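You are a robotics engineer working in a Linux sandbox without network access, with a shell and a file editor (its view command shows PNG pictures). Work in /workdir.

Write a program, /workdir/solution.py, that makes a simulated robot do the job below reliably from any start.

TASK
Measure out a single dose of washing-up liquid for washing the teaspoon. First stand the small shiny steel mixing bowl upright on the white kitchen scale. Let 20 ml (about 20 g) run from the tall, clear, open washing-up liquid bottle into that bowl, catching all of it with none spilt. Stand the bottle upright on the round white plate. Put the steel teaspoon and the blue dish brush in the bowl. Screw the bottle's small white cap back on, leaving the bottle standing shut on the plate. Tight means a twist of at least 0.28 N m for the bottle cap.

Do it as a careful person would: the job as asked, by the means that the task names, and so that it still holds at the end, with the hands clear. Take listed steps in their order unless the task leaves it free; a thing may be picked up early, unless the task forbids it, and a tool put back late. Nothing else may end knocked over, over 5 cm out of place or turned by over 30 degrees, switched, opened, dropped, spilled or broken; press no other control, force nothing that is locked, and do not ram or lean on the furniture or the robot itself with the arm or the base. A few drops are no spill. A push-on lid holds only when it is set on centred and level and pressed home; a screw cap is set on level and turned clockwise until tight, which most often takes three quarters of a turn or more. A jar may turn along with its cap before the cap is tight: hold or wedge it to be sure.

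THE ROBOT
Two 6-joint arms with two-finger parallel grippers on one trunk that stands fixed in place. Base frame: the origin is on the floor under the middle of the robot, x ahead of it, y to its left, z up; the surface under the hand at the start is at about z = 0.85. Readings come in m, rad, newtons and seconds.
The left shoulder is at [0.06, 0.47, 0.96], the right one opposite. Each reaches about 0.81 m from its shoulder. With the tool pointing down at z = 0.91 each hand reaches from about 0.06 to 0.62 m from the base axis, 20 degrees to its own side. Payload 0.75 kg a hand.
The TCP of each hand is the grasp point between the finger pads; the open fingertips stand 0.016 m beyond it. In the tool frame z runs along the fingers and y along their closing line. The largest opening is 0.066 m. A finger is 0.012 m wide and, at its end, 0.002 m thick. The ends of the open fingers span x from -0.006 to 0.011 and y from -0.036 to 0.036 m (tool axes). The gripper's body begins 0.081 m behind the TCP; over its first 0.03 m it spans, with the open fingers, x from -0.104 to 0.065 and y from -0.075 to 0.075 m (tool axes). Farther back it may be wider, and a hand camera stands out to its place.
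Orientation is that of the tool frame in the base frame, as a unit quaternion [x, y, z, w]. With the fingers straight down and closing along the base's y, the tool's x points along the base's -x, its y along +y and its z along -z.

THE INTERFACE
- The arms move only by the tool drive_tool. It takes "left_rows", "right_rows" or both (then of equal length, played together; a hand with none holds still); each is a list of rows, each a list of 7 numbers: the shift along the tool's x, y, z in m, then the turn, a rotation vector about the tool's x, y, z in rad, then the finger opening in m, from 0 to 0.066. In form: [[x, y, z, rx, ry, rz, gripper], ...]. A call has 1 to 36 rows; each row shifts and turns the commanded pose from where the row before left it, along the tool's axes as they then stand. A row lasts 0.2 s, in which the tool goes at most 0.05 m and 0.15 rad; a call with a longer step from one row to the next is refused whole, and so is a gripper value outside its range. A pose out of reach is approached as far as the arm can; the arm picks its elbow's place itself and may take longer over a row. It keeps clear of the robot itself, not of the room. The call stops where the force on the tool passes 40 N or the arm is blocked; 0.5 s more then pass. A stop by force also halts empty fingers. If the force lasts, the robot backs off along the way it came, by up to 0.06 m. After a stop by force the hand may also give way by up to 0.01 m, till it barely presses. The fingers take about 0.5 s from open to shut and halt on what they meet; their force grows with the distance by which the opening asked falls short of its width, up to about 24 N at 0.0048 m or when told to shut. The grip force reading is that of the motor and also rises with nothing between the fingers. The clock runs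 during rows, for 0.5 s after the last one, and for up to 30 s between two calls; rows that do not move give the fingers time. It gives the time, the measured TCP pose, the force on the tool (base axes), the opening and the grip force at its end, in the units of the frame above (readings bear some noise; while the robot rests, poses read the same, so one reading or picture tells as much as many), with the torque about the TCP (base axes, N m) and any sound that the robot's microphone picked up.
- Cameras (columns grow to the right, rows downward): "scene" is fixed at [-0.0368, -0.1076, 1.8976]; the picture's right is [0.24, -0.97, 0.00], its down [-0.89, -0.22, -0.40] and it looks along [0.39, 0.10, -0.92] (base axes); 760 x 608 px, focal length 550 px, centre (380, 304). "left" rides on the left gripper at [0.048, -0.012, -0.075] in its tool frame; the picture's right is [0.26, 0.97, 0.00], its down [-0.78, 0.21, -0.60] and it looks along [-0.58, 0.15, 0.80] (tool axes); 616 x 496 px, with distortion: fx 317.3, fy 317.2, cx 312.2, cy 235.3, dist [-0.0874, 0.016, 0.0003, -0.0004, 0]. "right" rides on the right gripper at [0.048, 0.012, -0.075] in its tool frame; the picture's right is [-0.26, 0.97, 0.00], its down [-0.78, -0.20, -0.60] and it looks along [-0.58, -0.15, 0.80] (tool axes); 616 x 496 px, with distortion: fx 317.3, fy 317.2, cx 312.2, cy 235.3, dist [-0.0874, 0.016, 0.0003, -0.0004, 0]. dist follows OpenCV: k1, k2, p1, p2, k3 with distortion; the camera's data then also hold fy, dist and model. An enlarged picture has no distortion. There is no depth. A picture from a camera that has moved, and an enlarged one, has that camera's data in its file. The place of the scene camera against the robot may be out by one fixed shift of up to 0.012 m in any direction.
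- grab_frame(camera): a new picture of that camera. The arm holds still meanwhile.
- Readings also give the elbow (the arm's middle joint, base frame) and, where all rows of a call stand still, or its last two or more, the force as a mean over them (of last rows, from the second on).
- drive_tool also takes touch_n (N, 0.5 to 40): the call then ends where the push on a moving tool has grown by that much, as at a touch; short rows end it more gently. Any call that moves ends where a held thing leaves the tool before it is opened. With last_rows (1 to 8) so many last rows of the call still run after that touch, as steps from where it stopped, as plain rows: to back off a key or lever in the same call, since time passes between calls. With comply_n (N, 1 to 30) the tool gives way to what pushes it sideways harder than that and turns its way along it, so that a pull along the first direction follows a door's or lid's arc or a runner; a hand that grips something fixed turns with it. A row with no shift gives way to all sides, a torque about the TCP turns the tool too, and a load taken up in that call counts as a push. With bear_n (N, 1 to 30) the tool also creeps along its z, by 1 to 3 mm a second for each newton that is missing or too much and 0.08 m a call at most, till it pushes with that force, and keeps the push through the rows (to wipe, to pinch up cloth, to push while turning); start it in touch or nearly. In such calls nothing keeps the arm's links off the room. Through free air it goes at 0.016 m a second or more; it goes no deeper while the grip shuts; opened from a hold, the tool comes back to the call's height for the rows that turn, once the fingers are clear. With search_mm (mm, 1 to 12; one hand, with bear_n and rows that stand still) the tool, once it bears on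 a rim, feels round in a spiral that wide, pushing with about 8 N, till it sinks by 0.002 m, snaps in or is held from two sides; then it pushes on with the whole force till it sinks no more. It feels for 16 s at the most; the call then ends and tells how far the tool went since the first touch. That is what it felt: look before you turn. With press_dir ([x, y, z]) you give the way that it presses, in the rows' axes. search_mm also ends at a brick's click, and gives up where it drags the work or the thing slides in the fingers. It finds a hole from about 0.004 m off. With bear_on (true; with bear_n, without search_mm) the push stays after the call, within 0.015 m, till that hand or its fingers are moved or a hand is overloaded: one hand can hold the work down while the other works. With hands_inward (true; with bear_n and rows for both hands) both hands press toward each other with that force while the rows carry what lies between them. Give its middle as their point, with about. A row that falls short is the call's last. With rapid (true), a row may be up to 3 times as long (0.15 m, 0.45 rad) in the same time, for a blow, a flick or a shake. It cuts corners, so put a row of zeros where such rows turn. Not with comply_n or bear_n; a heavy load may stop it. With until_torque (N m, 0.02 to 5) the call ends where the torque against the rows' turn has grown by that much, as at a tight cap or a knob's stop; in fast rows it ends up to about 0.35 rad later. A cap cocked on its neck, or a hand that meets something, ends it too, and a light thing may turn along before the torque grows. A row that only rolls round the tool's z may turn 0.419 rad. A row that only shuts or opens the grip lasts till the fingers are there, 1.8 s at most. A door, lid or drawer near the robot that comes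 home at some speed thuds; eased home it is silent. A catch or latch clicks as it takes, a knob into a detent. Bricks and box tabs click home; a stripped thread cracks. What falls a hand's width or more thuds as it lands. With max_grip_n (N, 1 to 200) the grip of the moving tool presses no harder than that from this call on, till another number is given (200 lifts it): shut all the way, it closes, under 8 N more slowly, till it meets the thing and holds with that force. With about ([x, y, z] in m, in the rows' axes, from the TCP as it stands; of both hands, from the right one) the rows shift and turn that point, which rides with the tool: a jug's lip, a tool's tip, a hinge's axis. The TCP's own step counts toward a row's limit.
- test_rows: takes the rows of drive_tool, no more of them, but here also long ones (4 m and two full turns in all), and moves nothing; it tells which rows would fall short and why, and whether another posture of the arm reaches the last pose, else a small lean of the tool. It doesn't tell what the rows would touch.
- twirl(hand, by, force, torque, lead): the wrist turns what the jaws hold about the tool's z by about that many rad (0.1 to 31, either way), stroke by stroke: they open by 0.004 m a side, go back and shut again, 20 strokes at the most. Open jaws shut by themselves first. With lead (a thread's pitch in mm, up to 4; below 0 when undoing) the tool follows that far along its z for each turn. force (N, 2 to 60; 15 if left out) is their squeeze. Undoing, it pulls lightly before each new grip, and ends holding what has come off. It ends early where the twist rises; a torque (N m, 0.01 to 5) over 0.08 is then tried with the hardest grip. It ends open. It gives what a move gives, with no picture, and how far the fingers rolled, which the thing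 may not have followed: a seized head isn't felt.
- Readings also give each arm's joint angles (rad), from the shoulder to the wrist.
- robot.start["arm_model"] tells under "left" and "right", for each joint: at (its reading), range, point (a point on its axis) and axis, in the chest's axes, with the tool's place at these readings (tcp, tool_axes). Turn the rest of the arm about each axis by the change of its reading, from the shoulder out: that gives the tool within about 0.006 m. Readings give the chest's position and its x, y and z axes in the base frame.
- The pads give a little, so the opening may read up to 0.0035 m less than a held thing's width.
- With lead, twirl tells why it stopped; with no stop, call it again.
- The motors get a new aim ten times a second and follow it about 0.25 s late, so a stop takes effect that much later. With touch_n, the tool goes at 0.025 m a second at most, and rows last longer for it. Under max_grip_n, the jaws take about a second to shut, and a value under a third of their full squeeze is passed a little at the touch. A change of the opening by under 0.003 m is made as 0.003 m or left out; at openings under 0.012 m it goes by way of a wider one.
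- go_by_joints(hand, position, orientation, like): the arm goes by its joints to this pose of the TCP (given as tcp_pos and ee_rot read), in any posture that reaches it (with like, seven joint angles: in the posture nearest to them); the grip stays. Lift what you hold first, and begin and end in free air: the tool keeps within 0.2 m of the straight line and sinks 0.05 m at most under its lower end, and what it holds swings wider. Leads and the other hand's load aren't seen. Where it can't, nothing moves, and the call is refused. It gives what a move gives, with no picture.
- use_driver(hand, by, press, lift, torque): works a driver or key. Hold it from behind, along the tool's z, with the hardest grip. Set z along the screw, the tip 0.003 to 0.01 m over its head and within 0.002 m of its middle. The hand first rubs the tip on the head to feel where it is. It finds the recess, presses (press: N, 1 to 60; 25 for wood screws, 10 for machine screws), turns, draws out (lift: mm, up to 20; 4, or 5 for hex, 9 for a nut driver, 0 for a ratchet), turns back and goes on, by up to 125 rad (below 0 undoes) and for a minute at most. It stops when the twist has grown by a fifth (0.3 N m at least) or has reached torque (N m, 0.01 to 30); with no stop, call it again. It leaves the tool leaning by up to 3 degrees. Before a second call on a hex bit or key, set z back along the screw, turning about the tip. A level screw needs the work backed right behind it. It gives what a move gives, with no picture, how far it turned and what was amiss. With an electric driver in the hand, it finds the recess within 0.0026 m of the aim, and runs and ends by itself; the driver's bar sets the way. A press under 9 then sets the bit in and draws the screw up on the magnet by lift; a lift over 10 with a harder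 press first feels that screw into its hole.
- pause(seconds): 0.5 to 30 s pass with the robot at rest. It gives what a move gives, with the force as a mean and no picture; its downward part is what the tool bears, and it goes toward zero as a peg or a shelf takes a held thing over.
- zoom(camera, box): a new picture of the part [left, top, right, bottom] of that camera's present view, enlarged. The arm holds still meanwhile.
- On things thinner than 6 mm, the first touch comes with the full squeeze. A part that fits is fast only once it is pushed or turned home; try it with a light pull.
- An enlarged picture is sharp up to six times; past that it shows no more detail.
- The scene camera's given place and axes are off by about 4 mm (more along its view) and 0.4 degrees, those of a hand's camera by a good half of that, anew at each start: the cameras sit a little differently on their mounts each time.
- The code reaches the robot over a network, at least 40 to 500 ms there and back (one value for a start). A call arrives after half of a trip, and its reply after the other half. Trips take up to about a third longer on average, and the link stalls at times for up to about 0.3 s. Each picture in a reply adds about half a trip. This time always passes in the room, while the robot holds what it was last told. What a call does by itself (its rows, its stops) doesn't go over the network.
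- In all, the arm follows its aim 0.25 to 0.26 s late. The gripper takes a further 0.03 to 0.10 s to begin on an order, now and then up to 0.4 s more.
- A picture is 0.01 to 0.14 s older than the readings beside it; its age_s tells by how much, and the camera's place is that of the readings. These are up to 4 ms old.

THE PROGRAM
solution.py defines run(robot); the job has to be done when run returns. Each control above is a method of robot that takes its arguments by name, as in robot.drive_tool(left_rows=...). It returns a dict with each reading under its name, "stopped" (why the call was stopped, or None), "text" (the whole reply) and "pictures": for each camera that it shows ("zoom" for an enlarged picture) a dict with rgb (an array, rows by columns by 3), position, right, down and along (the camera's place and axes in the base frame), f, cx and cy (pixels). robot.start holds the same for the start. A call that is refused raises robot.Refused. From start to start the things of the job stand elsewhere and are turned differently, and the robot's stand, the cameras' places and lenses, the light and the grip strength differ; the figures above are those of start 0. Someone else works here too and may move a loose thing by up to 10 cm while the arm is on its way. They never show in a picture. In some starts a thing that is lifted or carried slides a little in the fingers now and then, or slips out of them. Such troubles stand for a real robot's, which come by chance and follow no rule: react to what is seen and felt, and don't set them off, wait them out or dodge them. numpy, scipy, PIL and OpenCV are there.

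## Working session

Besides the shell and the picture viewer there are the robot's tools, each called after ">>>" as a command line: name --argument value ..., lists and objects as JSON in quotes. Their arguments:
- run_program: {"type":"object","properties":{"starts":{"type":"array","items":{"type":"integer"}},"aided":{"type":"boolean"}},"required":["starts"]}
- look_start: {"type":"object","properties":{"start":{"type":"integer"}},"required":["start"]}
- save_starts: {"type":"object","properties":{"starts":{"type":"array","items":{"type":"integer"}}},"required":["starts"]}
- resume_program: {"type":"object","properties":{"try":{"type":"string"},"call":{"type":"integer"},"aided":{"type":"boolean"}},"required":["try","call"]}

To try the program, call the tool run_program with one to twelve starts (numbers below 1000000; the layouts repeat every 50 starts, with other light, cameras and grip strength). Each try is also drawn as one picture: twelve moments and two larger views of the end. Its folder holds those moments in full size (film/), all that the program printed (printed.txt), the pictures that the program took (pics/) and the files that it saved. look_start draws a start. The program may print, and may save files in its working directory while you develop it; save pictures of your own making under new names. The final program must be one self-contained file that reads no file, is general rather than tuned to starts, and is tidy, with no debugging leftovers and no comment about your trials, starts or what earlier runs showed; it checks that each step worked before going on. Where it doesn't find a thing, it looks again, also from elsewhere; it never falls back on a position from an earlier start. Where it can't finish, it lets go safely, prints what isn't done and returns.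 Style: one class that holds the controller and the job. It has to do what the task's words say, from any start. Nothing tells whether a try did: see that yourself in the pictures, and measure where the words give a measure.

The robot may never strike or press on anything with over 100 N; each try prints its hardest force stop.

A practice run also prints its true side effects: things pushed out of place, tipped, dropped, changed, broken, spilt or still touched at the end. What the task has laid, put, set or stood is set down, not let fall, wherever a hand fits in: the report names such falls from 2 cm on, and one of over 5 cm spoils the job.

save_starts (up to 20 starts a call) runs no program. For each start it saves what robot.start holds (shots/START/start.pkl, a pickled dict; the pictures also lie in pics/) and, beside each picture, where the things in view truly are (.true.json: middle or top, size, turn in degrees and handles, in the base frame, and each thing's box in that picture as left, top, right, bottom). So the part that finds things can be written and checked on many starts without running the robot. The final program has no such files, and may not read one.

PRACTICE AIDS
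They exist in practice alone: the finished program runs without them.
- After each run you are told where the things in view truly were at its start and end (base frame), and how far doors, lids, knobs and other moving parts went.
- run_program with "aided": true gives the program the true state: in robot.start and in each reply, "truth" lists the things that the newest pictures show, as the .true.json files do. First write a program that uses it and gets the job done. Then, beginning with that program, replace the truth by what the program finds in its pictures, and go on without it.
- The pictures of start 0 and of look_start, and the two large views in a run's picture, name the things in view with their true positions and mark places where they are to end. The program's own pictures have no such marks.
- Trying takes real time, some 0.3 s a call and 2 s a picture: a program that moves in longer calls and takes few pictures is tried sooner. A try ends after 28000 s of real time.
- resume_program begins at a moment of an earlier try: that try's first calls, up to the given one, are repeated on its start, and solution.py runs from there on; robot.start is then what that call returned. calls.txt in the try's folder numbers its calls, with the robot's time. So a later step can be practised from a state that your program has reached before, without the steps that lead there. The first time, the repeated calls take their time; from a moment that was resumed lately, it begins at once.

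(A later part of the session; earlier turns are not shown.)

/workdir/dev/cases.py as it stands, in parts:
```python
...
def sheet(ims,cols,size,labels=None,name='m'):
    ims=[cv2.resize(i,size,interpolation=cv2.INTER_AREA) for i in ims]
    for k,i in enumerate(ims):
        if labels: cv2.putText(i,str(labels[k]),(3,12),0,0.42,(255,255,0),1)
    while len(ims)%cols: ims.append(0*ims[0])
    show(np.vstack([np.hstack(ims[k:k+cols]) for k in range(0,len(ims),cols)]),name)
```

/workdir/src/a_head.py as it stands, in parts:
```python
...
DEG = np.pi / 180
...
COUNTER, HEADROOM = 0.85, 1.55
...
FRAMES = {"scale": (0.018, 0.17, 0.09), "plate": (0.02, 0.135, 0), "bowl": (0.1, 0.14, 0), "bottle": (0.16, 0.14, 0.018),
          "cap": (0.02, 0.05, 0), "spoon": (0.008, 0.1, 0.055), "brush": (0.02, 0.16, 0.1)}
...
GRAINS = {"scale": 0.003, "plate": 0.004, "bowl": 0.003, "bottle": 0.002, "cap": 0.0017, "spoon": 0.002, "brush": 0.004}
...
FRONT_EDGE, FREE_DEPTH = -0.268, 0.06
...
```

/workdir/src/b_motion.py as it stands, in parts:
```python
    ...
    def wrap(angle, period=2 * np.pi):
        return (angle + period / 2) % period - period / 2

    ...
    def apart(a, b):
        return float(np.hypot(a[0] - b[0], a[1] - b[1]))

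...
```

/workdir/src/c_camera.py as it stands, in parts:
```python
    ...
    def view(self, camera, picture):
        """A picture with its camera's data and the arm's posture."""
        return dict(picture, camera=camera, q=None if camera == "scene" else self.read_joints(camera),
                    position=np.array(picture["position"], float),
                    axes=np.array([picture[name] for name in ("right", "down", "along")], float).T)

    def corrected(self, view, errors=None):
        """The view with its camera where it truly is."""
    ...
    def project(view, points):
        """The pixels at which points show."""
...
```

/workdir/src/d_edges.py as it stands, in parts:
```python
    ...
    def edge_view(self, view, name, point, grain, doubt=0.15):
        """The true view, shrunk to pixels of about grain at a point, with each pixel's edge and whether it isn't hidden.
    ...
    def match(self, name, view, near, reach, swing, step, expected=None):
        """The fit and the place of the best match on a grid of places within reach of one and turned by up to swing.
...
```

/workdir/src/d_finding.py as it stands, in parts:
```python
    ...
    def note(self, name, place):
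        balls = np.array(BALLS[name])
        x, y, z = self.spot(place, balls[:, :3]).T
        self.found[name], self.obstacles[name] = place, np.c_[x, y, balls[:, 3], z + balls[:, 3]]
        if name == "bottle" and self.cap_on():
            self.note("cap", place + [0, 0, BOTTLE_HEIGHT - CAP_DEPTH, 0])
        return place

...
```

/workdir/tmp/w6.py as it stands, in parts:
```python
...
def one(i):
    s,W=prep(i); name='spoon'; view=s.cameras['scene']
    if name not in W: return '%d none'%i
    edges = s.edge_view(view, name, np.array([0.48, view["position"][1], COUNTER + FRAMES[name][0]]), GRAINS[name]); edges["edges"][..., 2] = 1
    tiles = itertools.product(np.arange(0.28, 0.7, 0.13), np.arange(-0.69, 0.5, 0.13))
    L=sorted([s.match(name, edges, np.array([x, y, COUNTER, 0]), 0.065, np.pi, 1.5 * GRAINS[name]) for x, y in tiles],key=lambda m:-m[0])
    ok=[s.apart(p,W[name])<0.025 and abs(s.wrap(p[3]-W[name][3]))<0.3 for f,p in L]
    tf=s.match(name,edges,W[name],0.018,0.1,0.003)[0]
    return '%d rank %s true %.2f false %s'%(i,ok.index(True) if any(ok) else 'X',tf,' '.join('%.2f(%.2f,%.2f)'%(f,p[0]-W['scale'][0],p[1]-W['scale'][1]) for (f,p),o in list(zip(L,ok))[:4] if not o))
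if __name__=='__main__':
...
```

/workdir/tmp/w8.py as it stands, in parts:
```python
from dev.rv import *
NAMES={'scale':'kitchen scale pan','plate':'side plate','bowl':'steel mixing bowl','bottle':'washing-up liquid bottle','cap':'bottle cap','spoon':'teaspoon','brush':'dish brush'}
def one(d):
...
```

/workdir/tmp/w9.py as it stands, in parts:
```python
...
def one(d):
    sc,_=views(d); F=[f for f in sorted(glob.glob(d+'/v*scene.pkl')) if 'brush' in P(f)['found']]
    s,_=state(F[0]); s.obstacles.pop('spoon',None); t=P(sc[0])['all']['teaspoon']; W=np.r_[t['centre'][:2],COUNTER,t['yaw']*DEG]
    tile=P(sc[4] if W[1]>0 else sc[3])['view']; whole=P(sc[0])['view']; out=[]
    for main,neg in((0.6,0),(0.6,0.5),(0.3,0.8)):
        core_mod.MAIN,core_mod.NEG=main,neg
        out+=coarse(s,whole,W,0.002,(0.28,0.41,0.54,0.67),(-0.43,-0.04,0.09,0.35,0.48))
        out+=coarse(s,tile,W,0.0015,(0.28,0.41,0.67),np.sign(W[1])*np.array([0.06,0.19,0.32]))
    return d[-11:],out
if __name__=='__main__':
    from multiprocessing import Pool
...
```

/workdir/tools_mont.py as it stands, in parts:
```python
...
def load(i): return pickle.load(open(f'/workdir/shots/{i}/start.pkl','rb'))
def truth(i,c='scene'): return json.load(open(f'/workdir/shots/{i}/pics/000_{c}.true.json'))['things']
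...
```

```bash
cd /workdir && cat src/b_motion.py
```

```text
    # ------------------------------------------------------------------ geometry

    @staticmethod
    def turn(vector):
        return Rotation.from_rotvec(vector).as_matrix()

    @staticmethod
    def turn_vector(matrix):
        return Rotation.from_matrix(matrix).as_rotvec()

    @staticmethod
    def about_y(angle):
        c, s = np.cos(angle), np.sin(angle)
        return np.array([[c, 0, s], [0, 1, 0], [-s, 0, c]])

    @staticmethod
    def about_z(angle):
        c, s = np.cos(angle), np.sin(angle)
        return np.array([[c, -s, 0], [s, c, 0], [0, 0, 1]])

    @staticmethod
    def heading(angle):
        return np.array([np.cos(angle), np.sin(angle), 0.0])

    @staticmethod
    def bearing(vector):
        return np.arctan2(vector[1], vector[0])

    @staticmethod
    def wrap(angle, period=2 * np.pi):
        return (angle + period / 2) % period - period / 2

    @staticmethod
    def at_height(point, z):
        return np.array([point[0], point[1], z])

    @staticmethod
    def apart(a, b):
        return float(np.hypot(a[0] - b[0], a[1] - b[1]))

    def tool(self, azimuth, pitch, roll=0.0):
        """Tool axes with the fingers along the azimuth, pitched down; without roll the camera is underneath."""
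        return self.about_z(azimuth) @ self.about_y(np.pi / 2 + pitch) @ self.about_z(roll)

    # ------------------------------------------------------------------ the arm's model

    def links(self, hand, q):
        """Elbow, wrist, TCP and tool axes at the joint angles q."""
        q = q * SIGN[hand]
        swing = self.about_z(q[0])
        elbow = SHOULDER[hand] + UPPER_ARM * swing @ self.about_y(q[1] + UPPER_BEND)[:, 2]
        axes = swing @ self.about_y(q[1] + q[2])
        wrist = elbow + FOREARM * axes[:, 2]
        axes = axes @ self.about_z(q[3]) @ self.about_y(q[4]) @ self.about_z(q[5])
        return elbow, wrist, wrist + HAND * axes[:, 2], axes

    def forward(self, hand, q):
        return self.links(hand, q)[2:]

    def postures(self, hand, point, axes, margin=0.03):
        """The joint angles, at most two sets, that bring the tool to a pose."""
        wrist = point - HAND * axes[:, 2] - SHOULDER[hand]
        far = np.linalg.norm(wrist)
        if not 0.1 < far < UPPER_ARM + FOREARM - 0.0005:
            return []
        swing, slant = self.bearing(wrist), np.arccos(wrist[2] / far)
        upper = slant - np.arccos((UPPER_ARM ** 2 + far ** 2 - FOREARM ** 2) / (2 * UPPER_ARM * far)) - UPPER_BEND
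        fore = slant + np.arccos((FOREARM ** 2 + far ** 2 - UPPER_ARM ** 2) / (2 * FOREARM * far))
        rest = (self.about_z(swing) @ self.about_y(fore)).T @ axes
        first, bend = np.arctan2(rest[1, 2], rest[0, 2]), np.arccos(np.clip(rest[2, 2], -1, 1))
        last = np.arctan2(rest[2, 1], -rest[2, 0])
        wrists = ((first, bend, last), (self.wrap(first + np.pi), -bend, self.wrap(last + np.pi)))
        both = [np.array([swing, upper, fore - upper, *angles]) * SIGN[hand] for angles in wrists]
        return [q for q in both if self.slack(hand, q) > margin]

    def slack(self, hand, q):
        """How far the nearest joint is from the end of its range."""
        read = q - self.zeros(hand)
        return min((read - LOWEST).min(), (HIGHEST - read).min())

    def zeros(self, hand, errors=None):
        """What has to be added to the joint readings to give the true angles."""
        first = 6 + 12 * HANDS.index(hand)
        return (self.errors if errors is None else errors)[first:first + 6]

    def read_joints(self, hand):
        return np.array(self.reading[hand + "_joint angles"], float)[[0, 1, 3, 4, 5, 6]]

    def joints(self, hand):
        return self.read_joints(hand) + self.zeros(hand)

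    def pose(self, hand):
        """Where the tool truly is."""
        point, axes = self.forward(hand, self.joints(hand))
        return point + self.reading[hand + "_tcp_pos"] - self.forward(hand, self.read_joints(hand))[0], axes

    def gap(self, hand):
        return self.reading[hand + "_finger_gap"]

    def holds(self, hand):
        return self.held[hand][0] if hand in self.held else None

    def play(self, hand, q):
        """How far each joint stays off its command when it was last moved upward (row 0) or downward (row 1)."""
        elbow, wrist, point, _ = self.links(hand, q)
        outward = self.heading(q[0] * SIGN[hand][0])
        torque = outward @ (8.1 * elbow + 9.2 * wrist + 3.1 * point - 20.4 * SHOULDER[hand])
        usual = [[-2, 1.6 * torque - 6.5, -3, -3.6, -5, -4], [3, 4.2 * torque + 15, 14, 3.9, 5, 4]]
        return np.array(usual) / 1000 + self.trim[hand]

    # ------------------------------------------------------------------ paths

    def trace(self, hand, poses, q=None, step=0.02, turn=0.1):
        """Joint angles, one set a row, along straight lines through the poses; None if the arm can't follow."""
        q = self.joints(hand) if q is None else q
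        start, path = self.forward(hand, q), []
        for point, axes in poses:
            twist = self.turn_vector(start[1].T @ axes)
            count = int(max(np.linalg.norm(point - start[0]) / step, np.linalg.norm(twist) / turn)) + 1
            for share in np.arange(1, count + 1) / count:
                choices = self.postures(hand, start[0] + share * (point - start[0]), start[1] @ self.turn(share * twist), 0.01)
                if not choices:
                    return None
                nearest = min(choices, key=lambda choice: np.abs(choice - q).max())
                if np.abs(nearest - q).max() > 0.9:
                    return None
                path += self.sweep(q, nearest, 0.2)
                q = nearest
            start = point, axes
        return path

    @staticmethod
    def sweep(start, end, step=0.1):
        """Joint angles, one set a row, along a straight line in joint space."""
        count = int(np.abs((end - start) / step).max()) + 1
        return [start + (end - start) * (k + 1) / count for k in range(count)]

    def gripper(self, hand):
        """Balls (x, y, z, radius) in the tool frame that fill what is held, the fingertips and the rest of the hand."""
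        half = max(self.grip[hand], 0.01) / 2
        fingers = [[0.002, side * (half + out), z, radius] for out, z, radius in
                   ((0.002, 0.01, 0.007), (0.008, -0.02, 0.012), (0.016, -0.05, 0.018)) for side in (-1, 1)]
        return np.vstack([self.load[hand], fingers, HOUSING])

    def body(self, hand, q):
        """Balls that fill the gripper and the forearm at the joint angles q."""
        elbow, wrist, point, axes = self.links(hand, q)
        balls = self.gripper(hand)
        balls[:, :3] = point + balls[:, :3] @ axes.T
        return np.vstack([balls, np.c_[np.linspace(wrist, elbow, 6), np.full(6, 0.04)]])

    def clearances(self, hand, path, touch=()):
        """At each posture of a path, the room between the arm and the counter, the things and the other arm.

        The fingertips and what they hold may touch the things named."""
        balls = np.array([self.body(hand, q) for q in path])
        x, y, z, radius = np.moveaxis(balls, -1, 0)
        rooms = {"counter": z - COUNTER, "ceiling": HEADROOM - z}
        for name, posts in self.obstacles.items():
            a, b, across, top = np.transpose(posts)[:, :, None, None]
            rooms[name] = np.sqrt((np.sqrt((x - a) ** 2 + (y - b) ** 2) - across).clip(0) ** 2 + (z - top).clip(0) ** 2).min(0)
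        other = HANDS[1 - HANDS.index(hand)]
        for k, ball in enumerate(self.body(other, self.joints(other))):
            rooms[k] = np.linalg.norm(balls[..., :3] - ball[:3], axis=2) - ball[3] - 0.02
        for name in set(touch) & set(rooms):
            rooms[name][:, :2 + len(self.load[hand])] = np.inf
        return (np.min(list(rooms.values()), axis=0) - radius).min(1)

    def clearance(self, hand, path, touch=()):
        return self.clearances(hand, path, touch).min()

    def spills(self, hand, path):
        """Whether a path tips the open bottle too far."""
        return self.holds(hand) == "bottle" and any(self.forward(hand, q)[1][2] @ self.held[hand][2][:, 2] < 0.85 for q in path)

    def choose(self, hand, options, touch=(), suits=None, from_here=False):
        """The best of the options (cost, poses) that the arm can follow: the posture to begin in, and the poses."""
        here, best = self.joints(hand), (np.inf, None, None)
        for cost, poses in sorted(options, key=lambda option: option[0]):
            if cost >= best[0]:
                break
            for q in [here] if from_here else self.postures(hand, *poses[0]):
                path = self.trace(hand, poses, q, 0.03, 0.2) if suits is None or suits(q) else None
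                if path is None:
                    continue
                room = self.clearance(hand, path, touch)
                slack, elbow = min(self.slack(hand, step) for step in path), min(step[2] for step in path)
                total = (cost + 60 * max(0.018 - room, 0) + 4 * max(0.15 - slack, 0) + 3 * max(0.85 - elbow, 0)
                         + (0.15 if hand in self.held else 0.03) * np.abs(q - here).max())
                if room > 0.002 and elbow > 0.4 and total < best[0]:
                    best = total, q, poses
        if best[1] is None:
            raise RuntimeError(f"the {hand} arm has no way to do it")
        return best[1:]

    def can(self, hand, options, *more):
        """Whether the arm can follow one of the options."""
        try:
            return bool(self.choose(hand, options, *more))
        except RuntimeError:
            return False

    def waypoints(self, hand, start, goal, count):
        """Postures that a way between two postures might go through: withdrawn, raised and scattered ones."""
        nodes, chance = [], np.random.default_rng(count)
        for q in (start, goal):
            point, axes = self.forward(hand, q)
            inward = -self.heading(self.bearing(point - SHOULDER[hand]))
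            for shift in (0.05 * UP, 0.1 * UP + 0.05 * inward, -0.05 * axes[:, 2], 0.03 * UP - 0.1 * axes[:, 2],
                          0.06 * UP + 0.14 * inward):
                nodes += (self.trace(hand, [(point + shift, axes)], q, 0.05) or [])[-1:]
        for share in chance.uniform(-0.2, 1.2, count).clip(0, 1):
            bend = chance.uniform([-0.7, -0.8, -0.9, -0.3, -0.5, 0], [0.7, 0.15, 0.5, 0.3, 0.5, 0])
            q = start + share * (goal - start) + chance.uniform(0.2, (count / 90) ** 0.4) * bend
            if self.holds(hand) == "bottle":
                axes = self.tool(q[0] * SIGN[hand][0] + chance.normal(0, 0.7), 0)
                nodes += self.postures(hand, self.links(hand, q)[1] + HAND * axes[:, 2], axes)
            else:
                nodes.append(q)
        return nodes

    def route(self, hand, goal, count=90):
        """The shortest free path to a posture through a net of waypoints."""
        start = self.joints(hand)
        nodes = np.array([start, goal, *self.waypoints(hand, start, goal, count)])
        room = np.array([min(self.clearance(hand, [q]), 0.035) * (self.slack(hand, q) > 0) for q in nodes])
        room[2:][(room[2:] < max(min(0.03, *room[:2]), 0.003)) | (nodes[2:, 2] < min(0.85, *nodes[:2, 2]) - 0.1)] = -np.inf
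        pace = np.array([0.06, 0.06, 0.07, 0.13, 0.12, 0.14]) * (0.7 if len(self.load[hand]) else 1)
        changes = np.abs(nodes[:, None] - nodes)
        cost = 3 + np.linalg.norm(changes / pace, axis=2)
        cost[np.isinf(room)] = cost[:, np.isinf(room)] = 0
        wrist_straightens = np.outer(nodes[:, 4], nodes[:, 4]) < 0.1 * changes[..., 4] + 0.01
        cost[wrist_straightens & (changes[..., 3] > 1.2 * changes[..., 4] + 0.05)] = 0
        free = {}
        for _ in range(5 * count):
            before = dijkstra(cost, indices=0, return_predecessors=True)[1]
            if before[1] < 0:
                break
            way = [1]
            while way[0]:
                way.insert(0, before[way[0]])
            for a, b in zip(way, way[1:]):
                if (a, b) not in free:
                    path = self.sweep(nodes[a], nodes[b], pace)
                    ends = np.minimum(room[a] + 0.003 * np.arange(len(path)), room[b] + 0.003 * np.arange(len(path))[::-1])
                    if self.spills(hand, path) or (self.clearances(hand, path) < np.minimum(ends - 0.004, 0.03)).any():
                        cost[a, b] = cost[b, a] = 0
                        break
                    free[a, b] = path
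            else:
                return [q for edge in zip(way, way[1:]) for q in free[edge]]
        if count > 300:
            raise RuntimeError(f"the {hand} arm has no free way")
        return self.route(hand, goal, 2 * count)

    # ------------------------------------------------------------------ moving

    def ask(self, control, **arguments):
        reply = getattr(self.robot, control)(**arguments)
        self.reading.update(reply)
        return reply

    def rows(self, hand, start, end):
        """The rows that take the commanded pose from one set of joint angles to another."""
        (point, axes), (to_point, to_axes) = self.forward(hand, start), self.forward(hand, end)
        shift, twist = axes.T @ (to_point - point), self.turn_vector(axes.T @ to_axes)
        if np.linalg.norm(shift) < 0.049 and np.linalg.norm(twist) < 0.148:
            return [[*map(float, shift), *map(float, twist), float(self.grip[hand])]]
        return self.rows(hand, start, (start + end) / 2) + self.rows(hand, (start + end) / 2, end)

    def drive(self, hand, path, free=True, caution=1.0, after=None):
        """Follow a path of true joint angles, commanding past each joint's play. In free air, learn that play."""
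        if not self.in_step[hand]:
            self.fall_in_step(hand)
        last = self.read_joints(hand) if after is None else after - self.zeros(hand)
        begin, behind, rows = last, last - self.command[hand], []
        moved = np.zeros(6)
        for q in path:
            aim = q - self.zeros(hand)
            change, play = aim - last, self.play(hand, q)
            behind = behind + (np.where(change > 0, *play) - behind) * caution * (1 - np.exp(-np.abs(change) / 0.002))
            moved = np.where(change * moved >= 0, moved + change, change)
            command = np.clip(aim - behind, LOWEST + 0.002, HIGHEST - 0.002)
            rows += self.rows(hand, self.command[hand], command)
            self.command[hand], last = command, aim
        for first in range(0, len(rows), 36):
            stopped = self.ask("drive_tool", **{hand + "_rows": rows[first:first + 36]})["stopped"]
            if stopped:
                self.in_step[hand] = False
                return stopped
        if free:
            now = self.read_joints(hand)
            miss = now - self.command[hand] - np.where(moved > 0, *self.play(hand, path[-1]))
            for joint in np.nonzero((np.abs(moved) > 0.003) & (np.abs(now - begin) > 0.002))[0]:
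                self.trim[hand][int(moved[joint] < 0), joint] += 0.6 * np.clip(miss[joint], -0.02, 0.02)
        return None

    def fall_in_step(self, hand):
        """After a stop the commanded pose is unknown: command one outright that leaves the arm where it is."""
        read = self.read_joints(hand)
        command = np.clip(read - self.play(hand, read).mean(0), LOWEST + 0.01, HIGHEST - 0.01)
        point, axes = self.forward(hand, command)
        self.ask("go_by_joints", hand=hand, position=point.tolist(), like=np.insert(command, 2, 0).tolist(),
                 orientation=Rotation.from_matrix(axes).as_quat().tolist())
        self.command[hand], self.in_step[hand] = command, True

    def settle(self, hand, point, axes, within=0.0015):
        """Take out what is left of the tool's error, sparing the sticky shoulder where the other joints can do it."""
        def error(pose):
            return np.r_[point - pose[0], 0.12 * self.turn_vector(axes @ pose[1].T)]

        for _ in range(8):
            off = error(self.pose(hand))
            if np.linalg.norm(off[:3]) < within and np.linalg.norm(off[3:]) < 1.3 * within:
                return
            q = self.joints(hand)
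            here = error(self.forward(hand, q))
            slopes = np.array([here - error(self.forward(hand, q + 1e-4 * joint)) for joint in np.eye(6)]).T / 1e-4
            effort = np.array([0.02, 0.03, 0.03, 0.02, 0.02, 0.02])
            change = np.linalg.solve(slopes.T @ slopes + np.diag(effort ** 2), slopes.T @ off)
            if abs(change[1]) < 0.005:
                effort[1] = 10
                change = np.linalg.solve(slopes.T @ slopes + np.diag(effort ** 2), slopes.T @ off)
            if self.drive(hand, [q + change], caution=0.85):
                return

    def line(self, hand, poses, step):
        path = self.trace(hand, poses, step=step)
        if path is None:
            raise RuntimeError(f"the {hand} arm can't follow its line")
        return path

    def follow(self, hand, path, free=True, after=None):
        """Drive along a path, and tell whether that went in one go.

        A nearly straight arm reads its joints' friction as a great force, so there it goes on after a stop by force."""
        for stops in range(6):
            stopped = self.drive(hand, path, free, after=after)
            if not stopped:
                return stops == 0
            q = self.joints(hand)
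            if "force" not in stopped or q[2] > 0.95:
                break
            nearest = np.abs(path - q).max(1).argmin()
            path, after = self.sweep(q, path[nearest], 0.02) + path[nearest + 1:], None
        raise RuntimeError(f"the {hand} arm was {stopped}")

    def move(self, hand, *poses, step=0.012, within=None, free=True):
        """Take the tool along straight lines through the poses."""
        self.follow(hand, self.line(hand, poses, step), free)
        if within:
            self.settle(hand, *poses[-1], within)

    def lower(self, hand, point, axes, above, below, within=0.003):
        """Let the tool down in steps, from above a point to below it, until something bears it. Tells whether something does."""
        self.move(hand, (point + above * UP, axes), within=within)
        path, heights = [self.joints(hand)] + self.line(hand, [(point - below * UP, axes)], 0.003), []
        for last, q in zip(path, path[1:]):
            if not self.follow(hand, [q], False, last):
                heights = []
            heights.append(self.pose(hand)[0][2])
            if len(heights) > 2 and heights[-3] - heights[-1] < 0.0018:
                return True
        return False

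    def roll(self, hand, angle, **options):
        """Turn the tool about its fingers from wherever it is commanded to be."""
        count = int(abs(angle) / 0.1) + 1
        self.in_step[hand] = False
        self.ask("drive_tool", **{hand + "_rows": [[0, 0, 0, 0, 0, angle / count, self.grip[hand]]] * count}, **options)

    def travel(self, hand, goal):
        """Take the arm to a posture through free air."""
        self.follow(hand, self.route(hand, goal))
        if np.abs(self.joints(hand) - goal)[3:].max() > 0.3:
            self.in_step[hand] = False
            self.follow(hand, self.route(hand, goal))

    def fingers(self, hand, opening):
        self.grip[hand] = float(np.clip(opening, 0, OPEN))
        self.ask("drive_tool", **{hand + "_rows": [[0, 0, 0, 0, 0, 0, self.grip[hand]]] * 2})

    def park(self, hand):
        """Hold the hand beside its shoulder, out of the scene camera's way."""
        point = np.array([0.2, 0.63 * SIDE[hand], 1.16])
        goal = self.postures(hand, point, self.tool(0.85 * SIDE[hand], 90 * DEG))[0]
        if np.abs(self.joints(hand) - goal).max() > 0.15:
            self.travel(hand, goal)
```

```bash
cd /workdir && cat src/c_camera.py | sed -n 1,120p; cat dev/cases.py; ls runs/023_start24/*.pkl | head -40; grep -n "spoon" runs/023_start24/log.txt | head -50
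```

```text
    # ------------------------------------------------------------------ cameras

    def view(self, camera, picture):
        """A picture with its camera's data and the arm's posture."""
        return dict(picture, camera=camera, q=None if camera == "scene" else self.read_joints(camera),
                    position=np.array(picture["position"], float),
                    axes=np.array([picture[name] for name in ("right", "down", "along")], float).T)

    def corrected(self, view, errors=None):
        """The view with its camera where it truly is."""
        errors = self.errors if errors is None else errors
        if view["camera"] == "scene":
            return dict(view, position=view["position"] + errors[3:6], axes=self.turn(errors[:3]) @ view["axes"])
        hand = view["camera"]
        mount = errors[12 + 12 * HANDS.index(hand):][:6]
        point, axes = self.forward(hand, view["q"])
        true_point, true_axes = self.forward(hand, view["q"] + self.zeros(hand, errors))
        return dict(view, position=true_point + true_axes @ (axes.T @ (view["position"] - point) + mount[3:]),
                    axes=true_axes @ self.turn(mount[:3]) @ axes.T @ view["axes"])

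    @staticmethod
    def project(view, points):
        """The pixels at which points show."""
        local = (np.asarray(points) - view["position"]) @ view["axes"]
        x, y = (local[..., k] / np.maximum(local[..., 2], 1e-3) for k in (0, 1))
        if view.get("dist") is not None:
            k1, k2, p1, p2, k3 = view["dist"]
            r = np.minimum(x * x + y * y, 4)
            scale = 1 + r * (k1 + r * (k2 + r * k3))
            x, y = x * scale + 2 * p1 * x * y + p2 * (r + 2 * x * x), y * scale + p1 * (r + 2 * y * y) + 2 * p2 * x * y
        return np.stack([view["cx"] + view["f"] * x, view["cy"] + view.get("fy", view["f"]) * y], -1)

    @staticmethod
    def inside(view, pixels, border=1):
        height, width = view["rgb"].shape[:2]
        return ((pixels > border) & (pixels < [width - 1 - border, height - 1 - border])).all(-1)

    def sample(self, view, points, image=None):
        """The picture's colours at a grid of points, and which of them are in view."""
        pixels = self.project(view, points).astype(np.float32)
        image = view["rgb"] if image is None else image
        return cv2.remap(image, pixels, None, cv2.INTER_LINEAR, borderMode=cv2.BORDER_REPLICATE), self.inside(view, pixels)

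    def grab(self, camera):
        if camera != "scene":
            self.ask("pause", seconds=0.5)
        return self.view(camera, self.ask("grab_frame", camera=camera)["pictures"][camera])

    def enlarge(self, view, point, reach):
        """A new, enlarged picture by the view's camera of all within reach of a point."""
        placed = self.corrected(view)
        size = np.array(view["rgb"].shape[1::-1], float)
        half = reach * view["f"] / max((point - placed["position"]) @ placed["axes"][:, 2], 0.02)
        half = size * np.clip(half / size[1], 1 / 14, 0.49)
        middle = np.clip(self.project(placed, point), half + 1, size - half - 1)
        reply = self.ask("zoom", camera=view["camera"], box=[*(middle - half).tolist(), *(middle + half).tolist()])
        return self.view(view["camera"], reply["pictures"]["zoom"])

    # ------------------------------------------------------------------ calibration by the water marks on the counter

    @staticmethod
    def map_points(rows, columns):
        return np.stack([MAP_CORNER[0] - CELL * rows, MAP_CORNER[1] - CELL * columns, COUNTER + 0.0 * rows], -1)

    def on_counter(self, points, errors=None):
        """Where points of the map, which is drawn with the scene camera as given, truly lie."""
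        errors = self.errors if errors is None else errors
        eye = self.cameras["scene"]["position"] + errors[3:6]
        rays = (points - self.cameras["scene"]["position"]) @ self.turn(errors[:3]).T
        return eye + rays * (COUNTER - eye[2]) / rays[..., 2:]

    def faint_marks(self, view, points):
        """The faint bright marks that the view shows at a grid of points, and where it shows bare counter."""
        image, seen = self.sample(view, points)
        height = view["position"][2] - COUNTER
        seen &= ((points - view["position"]) ** 2).sum(-1) < 0.0035 * height * view["f"]
        grey = image.mean(-1, dtype=np.float32)
        level = np.log(grey + 8)
        marks = cv2.GaussianBlur(level, (0, 0), 1.2) - cv2.GaussianBlur(level, (0, 0), 4)
        other = ~seen | (marks < -0.06) | (marks > 0.16) | (grey < 35)
        bare = cv2.dilate(other.astype(np.uint8), cv2.getStructuringElement(cv2.MORPH_ELLIPSE, (19, 19))) == 0
        return marks * bare, bare

    def draw_map(self):
        """Map the marks on the counter from enlarged pictures of the scene camera."""
        points = self.map_points(*np.indices(MAP_SHAPE))
        self.marks, known = np.zeros(MAP_SHAPE, np.float32), np.zeros(MAP_SHAPE, bool)
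        whole = self.grab("scene")
        tiles = [self.enlarge(whole, np.array([0.5, y, COUNTER]), 0.235) for y in (-0.48, 0.48, -0.16, 0.16)]
        for view in tiles + [whole]:
            marks, bare = self.faint_marks(view, points)
            bare &= self.sample(view, points, self.unhidden(self.corrected(view), "counter", COUNTER * UP))[0] > 0.5
            self.marks[bare & ~known] = marks[bare & ~known]
            known |= bare

    @staticmethod
    def clear_marks(marks, least, share):
        """The cells of a map's marks, the clearest first, that have at least a share of bare counter around them."""
        strength = cv2.GaussianBlur(np.maximum(marks, 0) ** 2, (0, 0), 4)
        peaks = (strength == cv2.dilate(strength, np.ones((17, 17)))) & (strength > least ** 2)
        cells = np.argwhere(peaks & (cv2.blur(np.float32(marks != 0), (23, 23)) > share))
        return cells[np.argsort(-strength[tuple(cells.T)])]

    def match_marks(self, view, reach, most):
        """For the clearest marks in a view: their cells, and how well they fit the map at each shift within reach."""
        marks, _ = self.faint_marks(view, self.on_counter(self.map_points(*np.indices(MAP_SHAPE))))
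        cells, half = self.clear_marks(marks, 0.006, 0.8)[:most], 11
        padded, patches, span = np.pad(self.marks, reach + half), np.pad(marks, half), 2 * (reach + half) + 1
        grain = np.random.default_rng(0).normal(0, 0.002, (span, span)).astype(np.float32)
        fits = [cv2.matchTemplate(padded[i:i + span, j:j + span] + grain, patches[i:i + 2 * half + 1, j:j + 2 * half + 1],
                                  cv2.TM_CCOEFF_NORMED) for i, j in cells]
        return cells, np.array(fits)

    def nudged(self, view, change):
        return dict(view, position=view["position"] + change[3:], axes=self.turn(change[:3]) @ view["axes"])

    def rough_fit(self, view, spread, reach):
        """The turn and shift of a hand's camera that lays most of the marks in its view on marks of the map."""
        cells, fits = self.match_marks(view, reach, 45)
        if len(cells) < 5:
from dev.off import *
def cases(pat='runs/01[7-9]*'):
    out=[]
    for d in sorted(glob.glob('/workdir/'+pat)):
        if not os.path.exists(d+'/cases.pkl'): continue
        f=open(d+'/cases.pkl','rb')
        while 1:
            try: c=pickle.load(f); c['dir']=d; c['run']=os.path.basename(d); c['cam']=c['file'][5:-4]; out.append(c)
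            except EOFError: break
    return out
_J={}
def setup(c):
    """a job in the state of a case, and the case's view"""
    D=P(c['dir']+'/'+c['file']); 
    if 'j' not in _J: _J['j']=job(0)
    s=_J['j']; s.errors=D['errors']; s.found=D['found']; s.reading=dict(s.reading,**D['reading']); s.held=c.get('held',{}); s.D=D
    return s,D['view']
def sheet(ims,cols,size,labels=None,name='m'):
    ims=[cv2.resize(i,size,interpolation=cv2.INTER_AREA) for i in ims]
    for k,i in enumerate(ims):
        if labels: cv2.putText(i,str(labels[k]),(3,12),0,0.42,(255,255,0),1)
    while len(ims)%cols: ims.append(0*ims[0])
    show(np.vstack([np.hstack(ims[k:k+cols]) for k in range(0,len(ims),cols)]),name)
runs/023_start24/state_dose.pkl
runs/023_start24/state_prepare.pkl
runs/023_start24/state_put_brush_in.pkl
runs/023_start24/state_put_spoon_in.pkl
runs/023_start24/state_return_plate.pkl
runs/023_start24/state_shut_bottle.pkl
runs/023_start24/state_stand_bottle.pkl
runs/023_start24/state_stand_bowl.pkl
runs/023_start24/state_survey.pkl
runs/023_start24/v003_scene.pkl
runs/023_start24/v004_scene.pkl
runs/023_start24/v005_scene.pkl
runs/023_start24/v006_scene.pkl
runs/023_start24/v007_scene.pkl
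runs/023_start24/v008_scene.pkl
runs/023_start24/v009_scene.pkl
runs/023_start24/v010_scene.pkl
runs/023_start24/v011_scene.pkl
runs/023_start24/v012_scene.pkl
runs/023_start24/v013_scene.pkl
runs/023_start24/v014_scene.pkl
runs/023_start24/v015_scene.pkl
runs/023_start24/v017_left.pkl
runs/023_start24/v020_left.pkl
runs/023_start24/v023_left.pkl
runs/023_start24/v026_left.pkl
runs/023_start24/v029_left.pkl
runs/023_start24/v032_right.pkl
runs/023_start24/v035_right.pkl
runs/023_start24/v038_right.pkl
runs/023_start24/v041_right.pkl
runs/023_start24/v044_right.pkl
runs/023_start24/v046_scene.pkl
runs/023_start24/v047_scene.pkl
runs/023_start24/v048_scene.pkl
runs/023_start24/v049_scene.pkl
runs/023_start24/v050_scene.pkl
runs/023_start24/v051_scene.pkl
runs/023_start24/v052_scene.pkl
runs/023_start24/v053_scene.pkl
36:[51 77.7 r130] SEARCH spoon scene
37:[53 77.7 r141] LOCATE spoon scene fit 0.39 LOW [0.5946 0.4782 0.85   1.7455] moved 9.7 off [253.6 502.2] -106.0 v053_scene.pkl 4.4s
38:[54 77.7 r142] LOCATE spoon scene fit 0.40 ok [0.5944 0.4782 0.85   1.7478] moved 10.7 off [253.4 502.2] -105.9 v054_scene.pkl 1.2s
39:[55 77.7 r144] LOCATE spoon scene fit 0.41 ok [ 0.2724 -0.6188  0.85   -1.5744] moved 11.3 off [ -68.6 -594.8] 63.8 v055_scene.pkl 1.6s
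40:[56 77.7 r145] LOCATE spoon scene fit 0.41 ok [ 0.274   0.066   0.85   -1.6188] moved 0.0 off [-67.  90.] 61.2 v056_scene.pkl 1.6s
41:[57 77.7 r147] LOCATE spoon scene fit 0.27 LOW [ 0.6484 -0.4798  0.85    1.6601] moved 9.7 off [ 307.4 -455.8] -110.9 v057_scene.pkl 1.6s
42:[57 77.7 r147] SEARCH spoon scene
43:[59 77.7 r161] LOCATE spoon scene fit 0.41 ok [0.5946 0.4778 0.85   1.7523] moved 9.9 off [253.6 501.8] -105.6 v059_scene.pkl 5.1s
44:[60 77.7 r163] LOCATE spoon scene fit 0.40 ok [0.5944 0.4782 0.85   1.7478] moved 10.7 off [253.4 502.2] -105.9 v060_scene.pkl 1.2s
45:[61 77.7 r164] LOCATE spoon scene fit 0.41 ok [ 0.274   0.066   0.85   -1.6188] moved 0.0 off [-67.  90.] 61.2 v061_scene.pkl 1.3s
46:[62 77.7 r165] LOCATE spoon scene fit 0.40 ok [ 0.2724 -0.6188  0.85   -1.5744] moved 11.3 off [ -68.6 -594.8] 63.8 v062_scene.pkl 1.1s
47:[63 77.7 r166] LOCATE spoon scene fit 0.28 LOW [ 0.6488 -0.4794  0.85    1.6533] moved 9.3 off [ 307.8 -455.4] -111.3 v063_scene.pkl 1.3s
51:[64 100.3 r172] SEARCH spoon right
52:[67 101.4 r184] LOCATE spoon right fit 0.48 ok [ 0.6958 -0.4856  0.85   -1.6859] moved 9.7 off [ 354.8 -461.6] 57.4 v067_right.pkl 4.8s
53:[68 101.4 r185] LOCATE spoon right fit 0.46 ok [ 0.6516 -0.4632  0.85   -1.6838] moved 11.9 off [ 310.6 -439.2] 57.5 v068_right.pkl 1.3s
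54:[69 101.4 r187] LOCATE spoon right fit 0.14 LOW [ 0.6078 -0.4852  0.85   -2.4397] moved 22.4 off [ 266.8 -461.2] 14.2 v069_right.pkl 1.3s
55:[70 101.4 r188] LOCATE spoon right fit 0.36 LOW [ 0.6922 -0.174   0.85    1.7401] moved 8.1 off [ 351.2 -150. ] -106.3 v070_right.pkl 1.3s
56:[71 101.4 r189] LOCATE spoon right fit 0.32 LOW [ 0.672  -0.2316  0.85    1.7243] moved 21.5 off [ 331.  -207.6] -107.2 v071_right.pkl 1.0s
61:[73 118.7 r197] SEARCH spoon right
62:[76 119.8 r211] LOCATE spoon right fit 0.35 LOW [ 0.7324 -0.6766  0.85   -1.8666] moved 11.0 off [ 391.4 -652.6] 47.1 v076_right.pkl 4.7s
63:[77 119.8 r212] LOCATE spoon right fit 0.28 LOW [ 0.603  -0.6826  0.85   -2.3464] moved 13.6 off [ 262.  -658.6] 19.6 v077_right.pkl 1.1s
64:[78 119.8 r214] LOCATE spoon right fit 0.38 LOW [ 0.6956 -0.1554  0.85    1.7047] moved 5.8 off [ 354.6 -131.4] -108.3 v078_right.pkl 1.1s
65:[79 119.8 r214] LOCATE spoon right fit 0.33 LOW [ 0.7278 -0.312   0.85    1.7979] moved 9.1 off [ 386.8 -288. ] -103.0 v079_right.pkl 0.9s
66:[80 119.8 r215] LOCATE spoon right fit 0.26 LOW [ 0.6798 -0.474   0.85    1.5571] moved 12.1 off [ 338.8 -450. ] -116.8 v080_right.pkl 0.9s
71:[82 138.6 r224] SEARCH spoon left
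72:[85 139.7 r236] LOCATE spoon left fit 0.33 LOW [ 0.5124 -0.7468  0.85   -1.9455] moved 12.2 off [ 171.4 -722.8] 42.5 v085_left.pkl 4.2s
73:[86 139.7 r237] LOCATE spoon left fit 0.33 LOW [ 0.5378 -0.6092  0.85   -1.938 ] moved 21.1 off [ 196.8 -585.2] 43.0 v086_left.pkl 1.0s
74:[87 139.7 r238] LOCATE spoon left fit 0.39 LOW [ 0.6838 -0.1106  0.85   -1.7536] moved 13.7 off [342.8 -86.6] 53.5 v087_left.pkl 1.3s
75:[88 139.7 r239] LOCATE spoon left fit 0.34 LOW [ 0.6906 -0.1128  0.85   -1.6326] moved 14.3 off [349.6 -88.8] 60.5 v088_left.pkl 1.1s
76:[89 139.7 r240] LOCATE spoon left fit 0.28 LOW [ 0.5564 -0.5104  0.85   -1.9199] moved 17.8 off [ 215.4 -486.4] 44.0 v089_left.pkl 0.8s
81:[91 157.7 r249] SEARCH spoon right
82:[94 158.8 r262] LOCATE spoon right fit 0.46 ok [0.2894 0.3028 0.85   1.8711] moved 16.8 off [-51.6 326.8] -98.8 v094_right.pkl 5.0s
83:[95 158.8 r263] LOCATE spoon right fit 0.45 ok [0.289  0.3038 0.85   1.8779] moved 16.8 off [-52.  327.8] -98.4 v095_right.pkl 1.2s
84:[96 158.8 r264] LOCATE spoon right fit 0.48 ok [ 0.2752 -0.3236  0.85   -1.5932] moved 1.3 off [ -65.8 -299.6] 62.7 v096_right.pkl 1.0s
85:[97 158.8 r265] LOCATE spoon right fit 0.34 LOW [ 0.6942 -0.2274  0.85    1.7173] moved 3.2 off [ 353.2 -203.4] -107.6 v097_right.pkl 1.2s
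86:[98 158.8 r266] LOCATE spoon right fit 0.31 LOW [ 0.6428 -0.4692  0.85    1.7657] moved 15.5 off [ 301.8 -445.2] -104.8 v098_right.pkl 0.9s
91:[100 178.1 r277] SEARCH spoon left
92:[103 179.2 r290] LOCATE spoon left fit 0.24 LOW [ 0.6478 -0.301   0.85   -1.8378] moved 11.1 off [ 306.8 -277. ] 48.7 v103_left.pkl 5.8s
93:[104 179.2 r291] LOCATE spoon left fit 0.45 ok [0.283 0.099 0.85  1.601] moved 12.0 off [-58. 123.] -114.3 v104_left.pkl 1.2s
94:[105 179.2 r293] LOCATE spoon left fit 0.29 LOW [ 0.644  -0.5034  0.85   -1.7732] moved 11.9 off [ 303.  -479.4] 52.4 v105_left.pkl 1.4s
95:[106 179.2 r294] LOCATE spoon left fit 0.49 ok [ 0.3348 -0.0268  0.85   -2.6797] moved 1.4 off [-6.2 -2.8] 0.5 v106_left.pkl 1.3s
96:[107 179.2 r295] LOCATE spoon left fit 0.22 LOW [ 0.7436 -0.6488  0.85   -2.4903] moved 7.6 off [ 402.6 -624.8] 11.3 v107_left.pkl 1.5s
268:[293 462.8 r1166] ==== STEP put_spoon_in
269:[293 462.8 r1166] SEARCH spoon scene
270:[295 462.8 r1174] LOCATE spoon scene fit 0.34 LOW [0.5856 0.4778 0.85   1.6175] moved 15.3 off [244.6 501.8] -113.3 v295_scene.pkl 3.4s
271:[296 462.8 r1175] LOCATE spoon scene fit 0.34 LOW [ 0.6088  0.432   0.85   -1.4646] moved 1.2 off [267.8 456. ] 70.1 v296_scene.pkl 1.0s
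272:[297 462.8 r1176] LOCATE spoon scene fit 0.41 ok [ 0.274   0.0652  0.85   -1.6113] moved 0.8 off [-67.   89.2] 61.7 v297_scene.pkl 1.1s
273:[298 462.8 r1177] LOCATE spoon scene fit 0.40 ok [ 0.2724 -0.6168  0.85   -1.5744] moved 13.3 off [ -68.6 -592.8] 63.8 v298_scene.pkl 0.9s
274:[299 462.8 r1178] LOCATE spoon scene fit 0.28 LOW [ 0.6488 -0.4802  0.85    1.6533] moved 9.2 off [ 307.8 -456.2] -111.3 v299_scene.pkl 0.9s
275:[299 462.8 r1178] SEARCH spoon scene
```

View /workdir/shots/24/pics/000_scene.png

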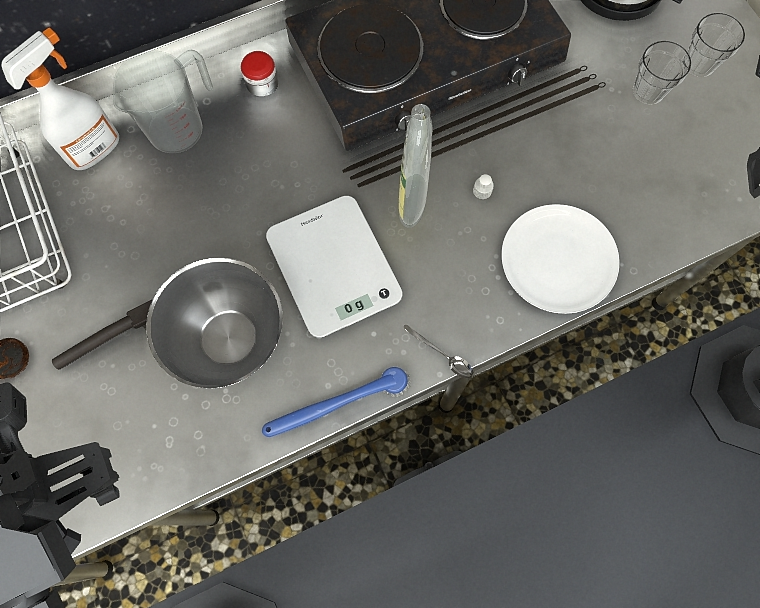

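```bash
cd /workdir && cat > tmp/x1.py <<'EOF'
from dev.rv import *
import time
NAMES={'scale':'kitchen scale pan','plate':'side plate','bowl':'steel mixing bowl','bottle':'washing-up liquid bottle','spoon':'teaspoon','brush':'dish brush'}
def prep(i):
    s=job(i); T={t['name']:t for t in truth(i)}; W={}
    for n,m in NAMES.items():
        if m in T: t=T[m]; W[n]=np.r_[(t.get('centre') or t['top'])[:2],COUNTER,0 if n in('scale','plate','bowl') else t['yaw']*DEG]
    for n in ('scale','plate','bowl','bottle'): s.note(n,W[n])
    return s,W
def one(i):
    s,W=prep(i); name='spoon'; view=s.cameras['scene']
    if name not in W: return None
    t=time.time()
    edges = s.edge_view(view, name, np.array([0.48, view["position"][1], COUNTER + FRAMES[name][0]]), GRAINS[name],1)
    front=W['scale'][0]+FRONT_EDGE
    tiles = itertools.product(np.arange(front+0.045, front+0.42, 0.066), np.arange(-0.69, 0.56, 0.066))
    L=sorted([s.match(name, edges, np.array([x, y, COUNTER, 0]), 0.033, np.pi, 1.5 * GRAINS[name]) for x, y in tiles],key=lambda m:-m[0])
    return i,W,L,time.time()-t
if __name__=='__main__':
    from multiprocessing import Pool
    with Pool(2) as p: R=[r for r in p.map(one,list(range(40))+list(range(50,90))) if r]
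    pickle.dump(R,open('tmp/x1.pkl','wb'))
    s=job(0)
    for i,W,L,t in R:
        ok=[s.apart(p,W['spoon'])<0.025 and abs(s.wrap(p[3]-W['spoon'][3]))<0.3 for f,p in L]
        k=ok.index(True) if any(ok) else 'X'
        if k!=0: print(i,'rank',k,'%.2f'%L[k][0] if k!='X' else '','%.0fs'%t,' '.join('%.2f(%.2f,%.2f)'%(f,p[0]-W['scale'][0],p[1]-W['scale'][1]) for (f,p),o in list(zip(L,ok))[:6] if not o))
EOF
time timeout 570 ./py tmp/x1.py
```

```text
15 rank 3 0.39 6s 0.44(0.04,0.43) 0.43(-0.19,0.34) 0.42(-0.19,0.34) 0.38(0.05,-0.32) 0.35(-0.19,0.33)
17 rank 2 0.43 6s 0.46(0.03,0.42) 0.43(-0.22,0.26) 0.40(0.01,0.41) 0.37(0.08,-0.56) 0.37(0.13,-0.16)
23 rank 14 0.33 6s 0.42(-0.21,0.13) 0.36(0.12,-0.51) 0.35(0.04,-0.31) 0.35(0.14,-0.35) 0.35(0.14,-0.14) 0.34(0.12,-0.57)
24 rank 7 0.37 6s 0.43(0.03,0.41) 0.43(-0.24,0.03) 0.40(0.01,0.40) 0.39(-0.24,0.14) 0.39(0.14,0.43) 0.39(0.09,-0.33)
36 rank 2 0.40 6s 0.47(0.04,0.41) 0.42(-0.22,0.10) 0.37(0.09,-0.54) 0.36(-0.23,0.18) 0.35(0.14,-0.48)
39 rank X  6s 0.37(-0.24,0.11) 0.36(-0.22,0.22) 0.35(0.09,-0.17) 0.35(0.09,-0.54) 0.35(0.09,-0.46) 0.33(0.13,-0.28)
56 rank 13 0.33 6s 0.42(0.04,0.41) 0.40(-0.19,0.24) 0.39(-0.19,0.24) 0.37(0.05,-0.34) 0.36(0.12,-0.53) 0.35(0.06,-0.31)
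60 rank 2 0.42 6s 0.44(-0.22,0.15) 0.42(0.03,0.43) 0.41(0.13,-0.15) 0.41(-0.21,0.26) 0.40(0.01,0.42)
65 rank 1 0.44 6s 0.45(0.03,0.41) 0.43(-0.21,0.33) 0.43(-0.21,0.33) 0.39(0.00,0.41) 0.39(0.03,-0.33)
73 rank 2 0.40 7s 0.43(-0.22,0.10) 0.41(-0.20,0.21) 0.38(-0.22,0.10) 0.37(-0.19,0.09) 0.36(0.11,-0.40)
79 rank 1 0.45 7s 0.47(-0.23,0.21) 0.40(0.09,-0.17) 0.39(0.10,-0.53) 0.38(-0.23,0.20) 0.38(0.08,-0.24)
87 rank 6 0.36 6s 0.41(0.05,0.42) 0.41(-0.22,0.12) 0.39(0.05,-0.33) 0.38(0.13,-0.53) 0.37(-0.21,0.22) 0.37(0.13,-0.53)
real	4m6.947s
user	8m5.616s
sys	0m0.971s
```

```bash
cd /workdir && cat > tmp/x2.py <<'EOF'
from tmp.x1 import *
ims=[];lab=[]
for i in (39,23,56,87,24,15,36,73):
    s,W=prep(i); v=s.cameras['scene']; c=s.project(s.corrected(v),W['spoon'][:3]); x,y=c.round().astype(int)
    ims.append(np.pad(v['rgb'],((60,60),(60,60),(0,0)))[y:y+120,x:x+120]); lab.append('%d %s'%(i,(W['spoon']-W['scale'])[:2].round(2)))
ims=[cv2.resize(i,(360,360),interpolation=cv2.INTER_CUBIC) for i in ims]
sheet(ims,4,(360,360),lab)
R=pickle.load(open('tmp/x1.pkl','rb'))
d=np.array([(W['spoon']-W['scale'])[:2] for i,W,L,t in R]); print(d.min(0),d.max(0))
d=np.array([(W['brush']-W['scale'])[:2] for i,W,L,t in R if 'brush' in W]); print(d.min(0),d.max(0))
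d=np.array([(W['bottle']-W['scale'])[:2] for i,W,L,t in R]); print(d.min(0),d.max(0))
d=np.array([(W['plate']-W['scale'])[:2] for i,W,L,t in R]); print(d.min(0),d.max(0)); print(len(R))
EOF
./py tmp/x2.py
```

```text
[-0.259 -0.195] [-0.143 -0.028]
[-0.251  0.091] [-0.2    0.295]
[-0.223 -0.241] [ 0.045 -0.144]
[-0.202 -0.479] [-0.092 -0.291]
80
```

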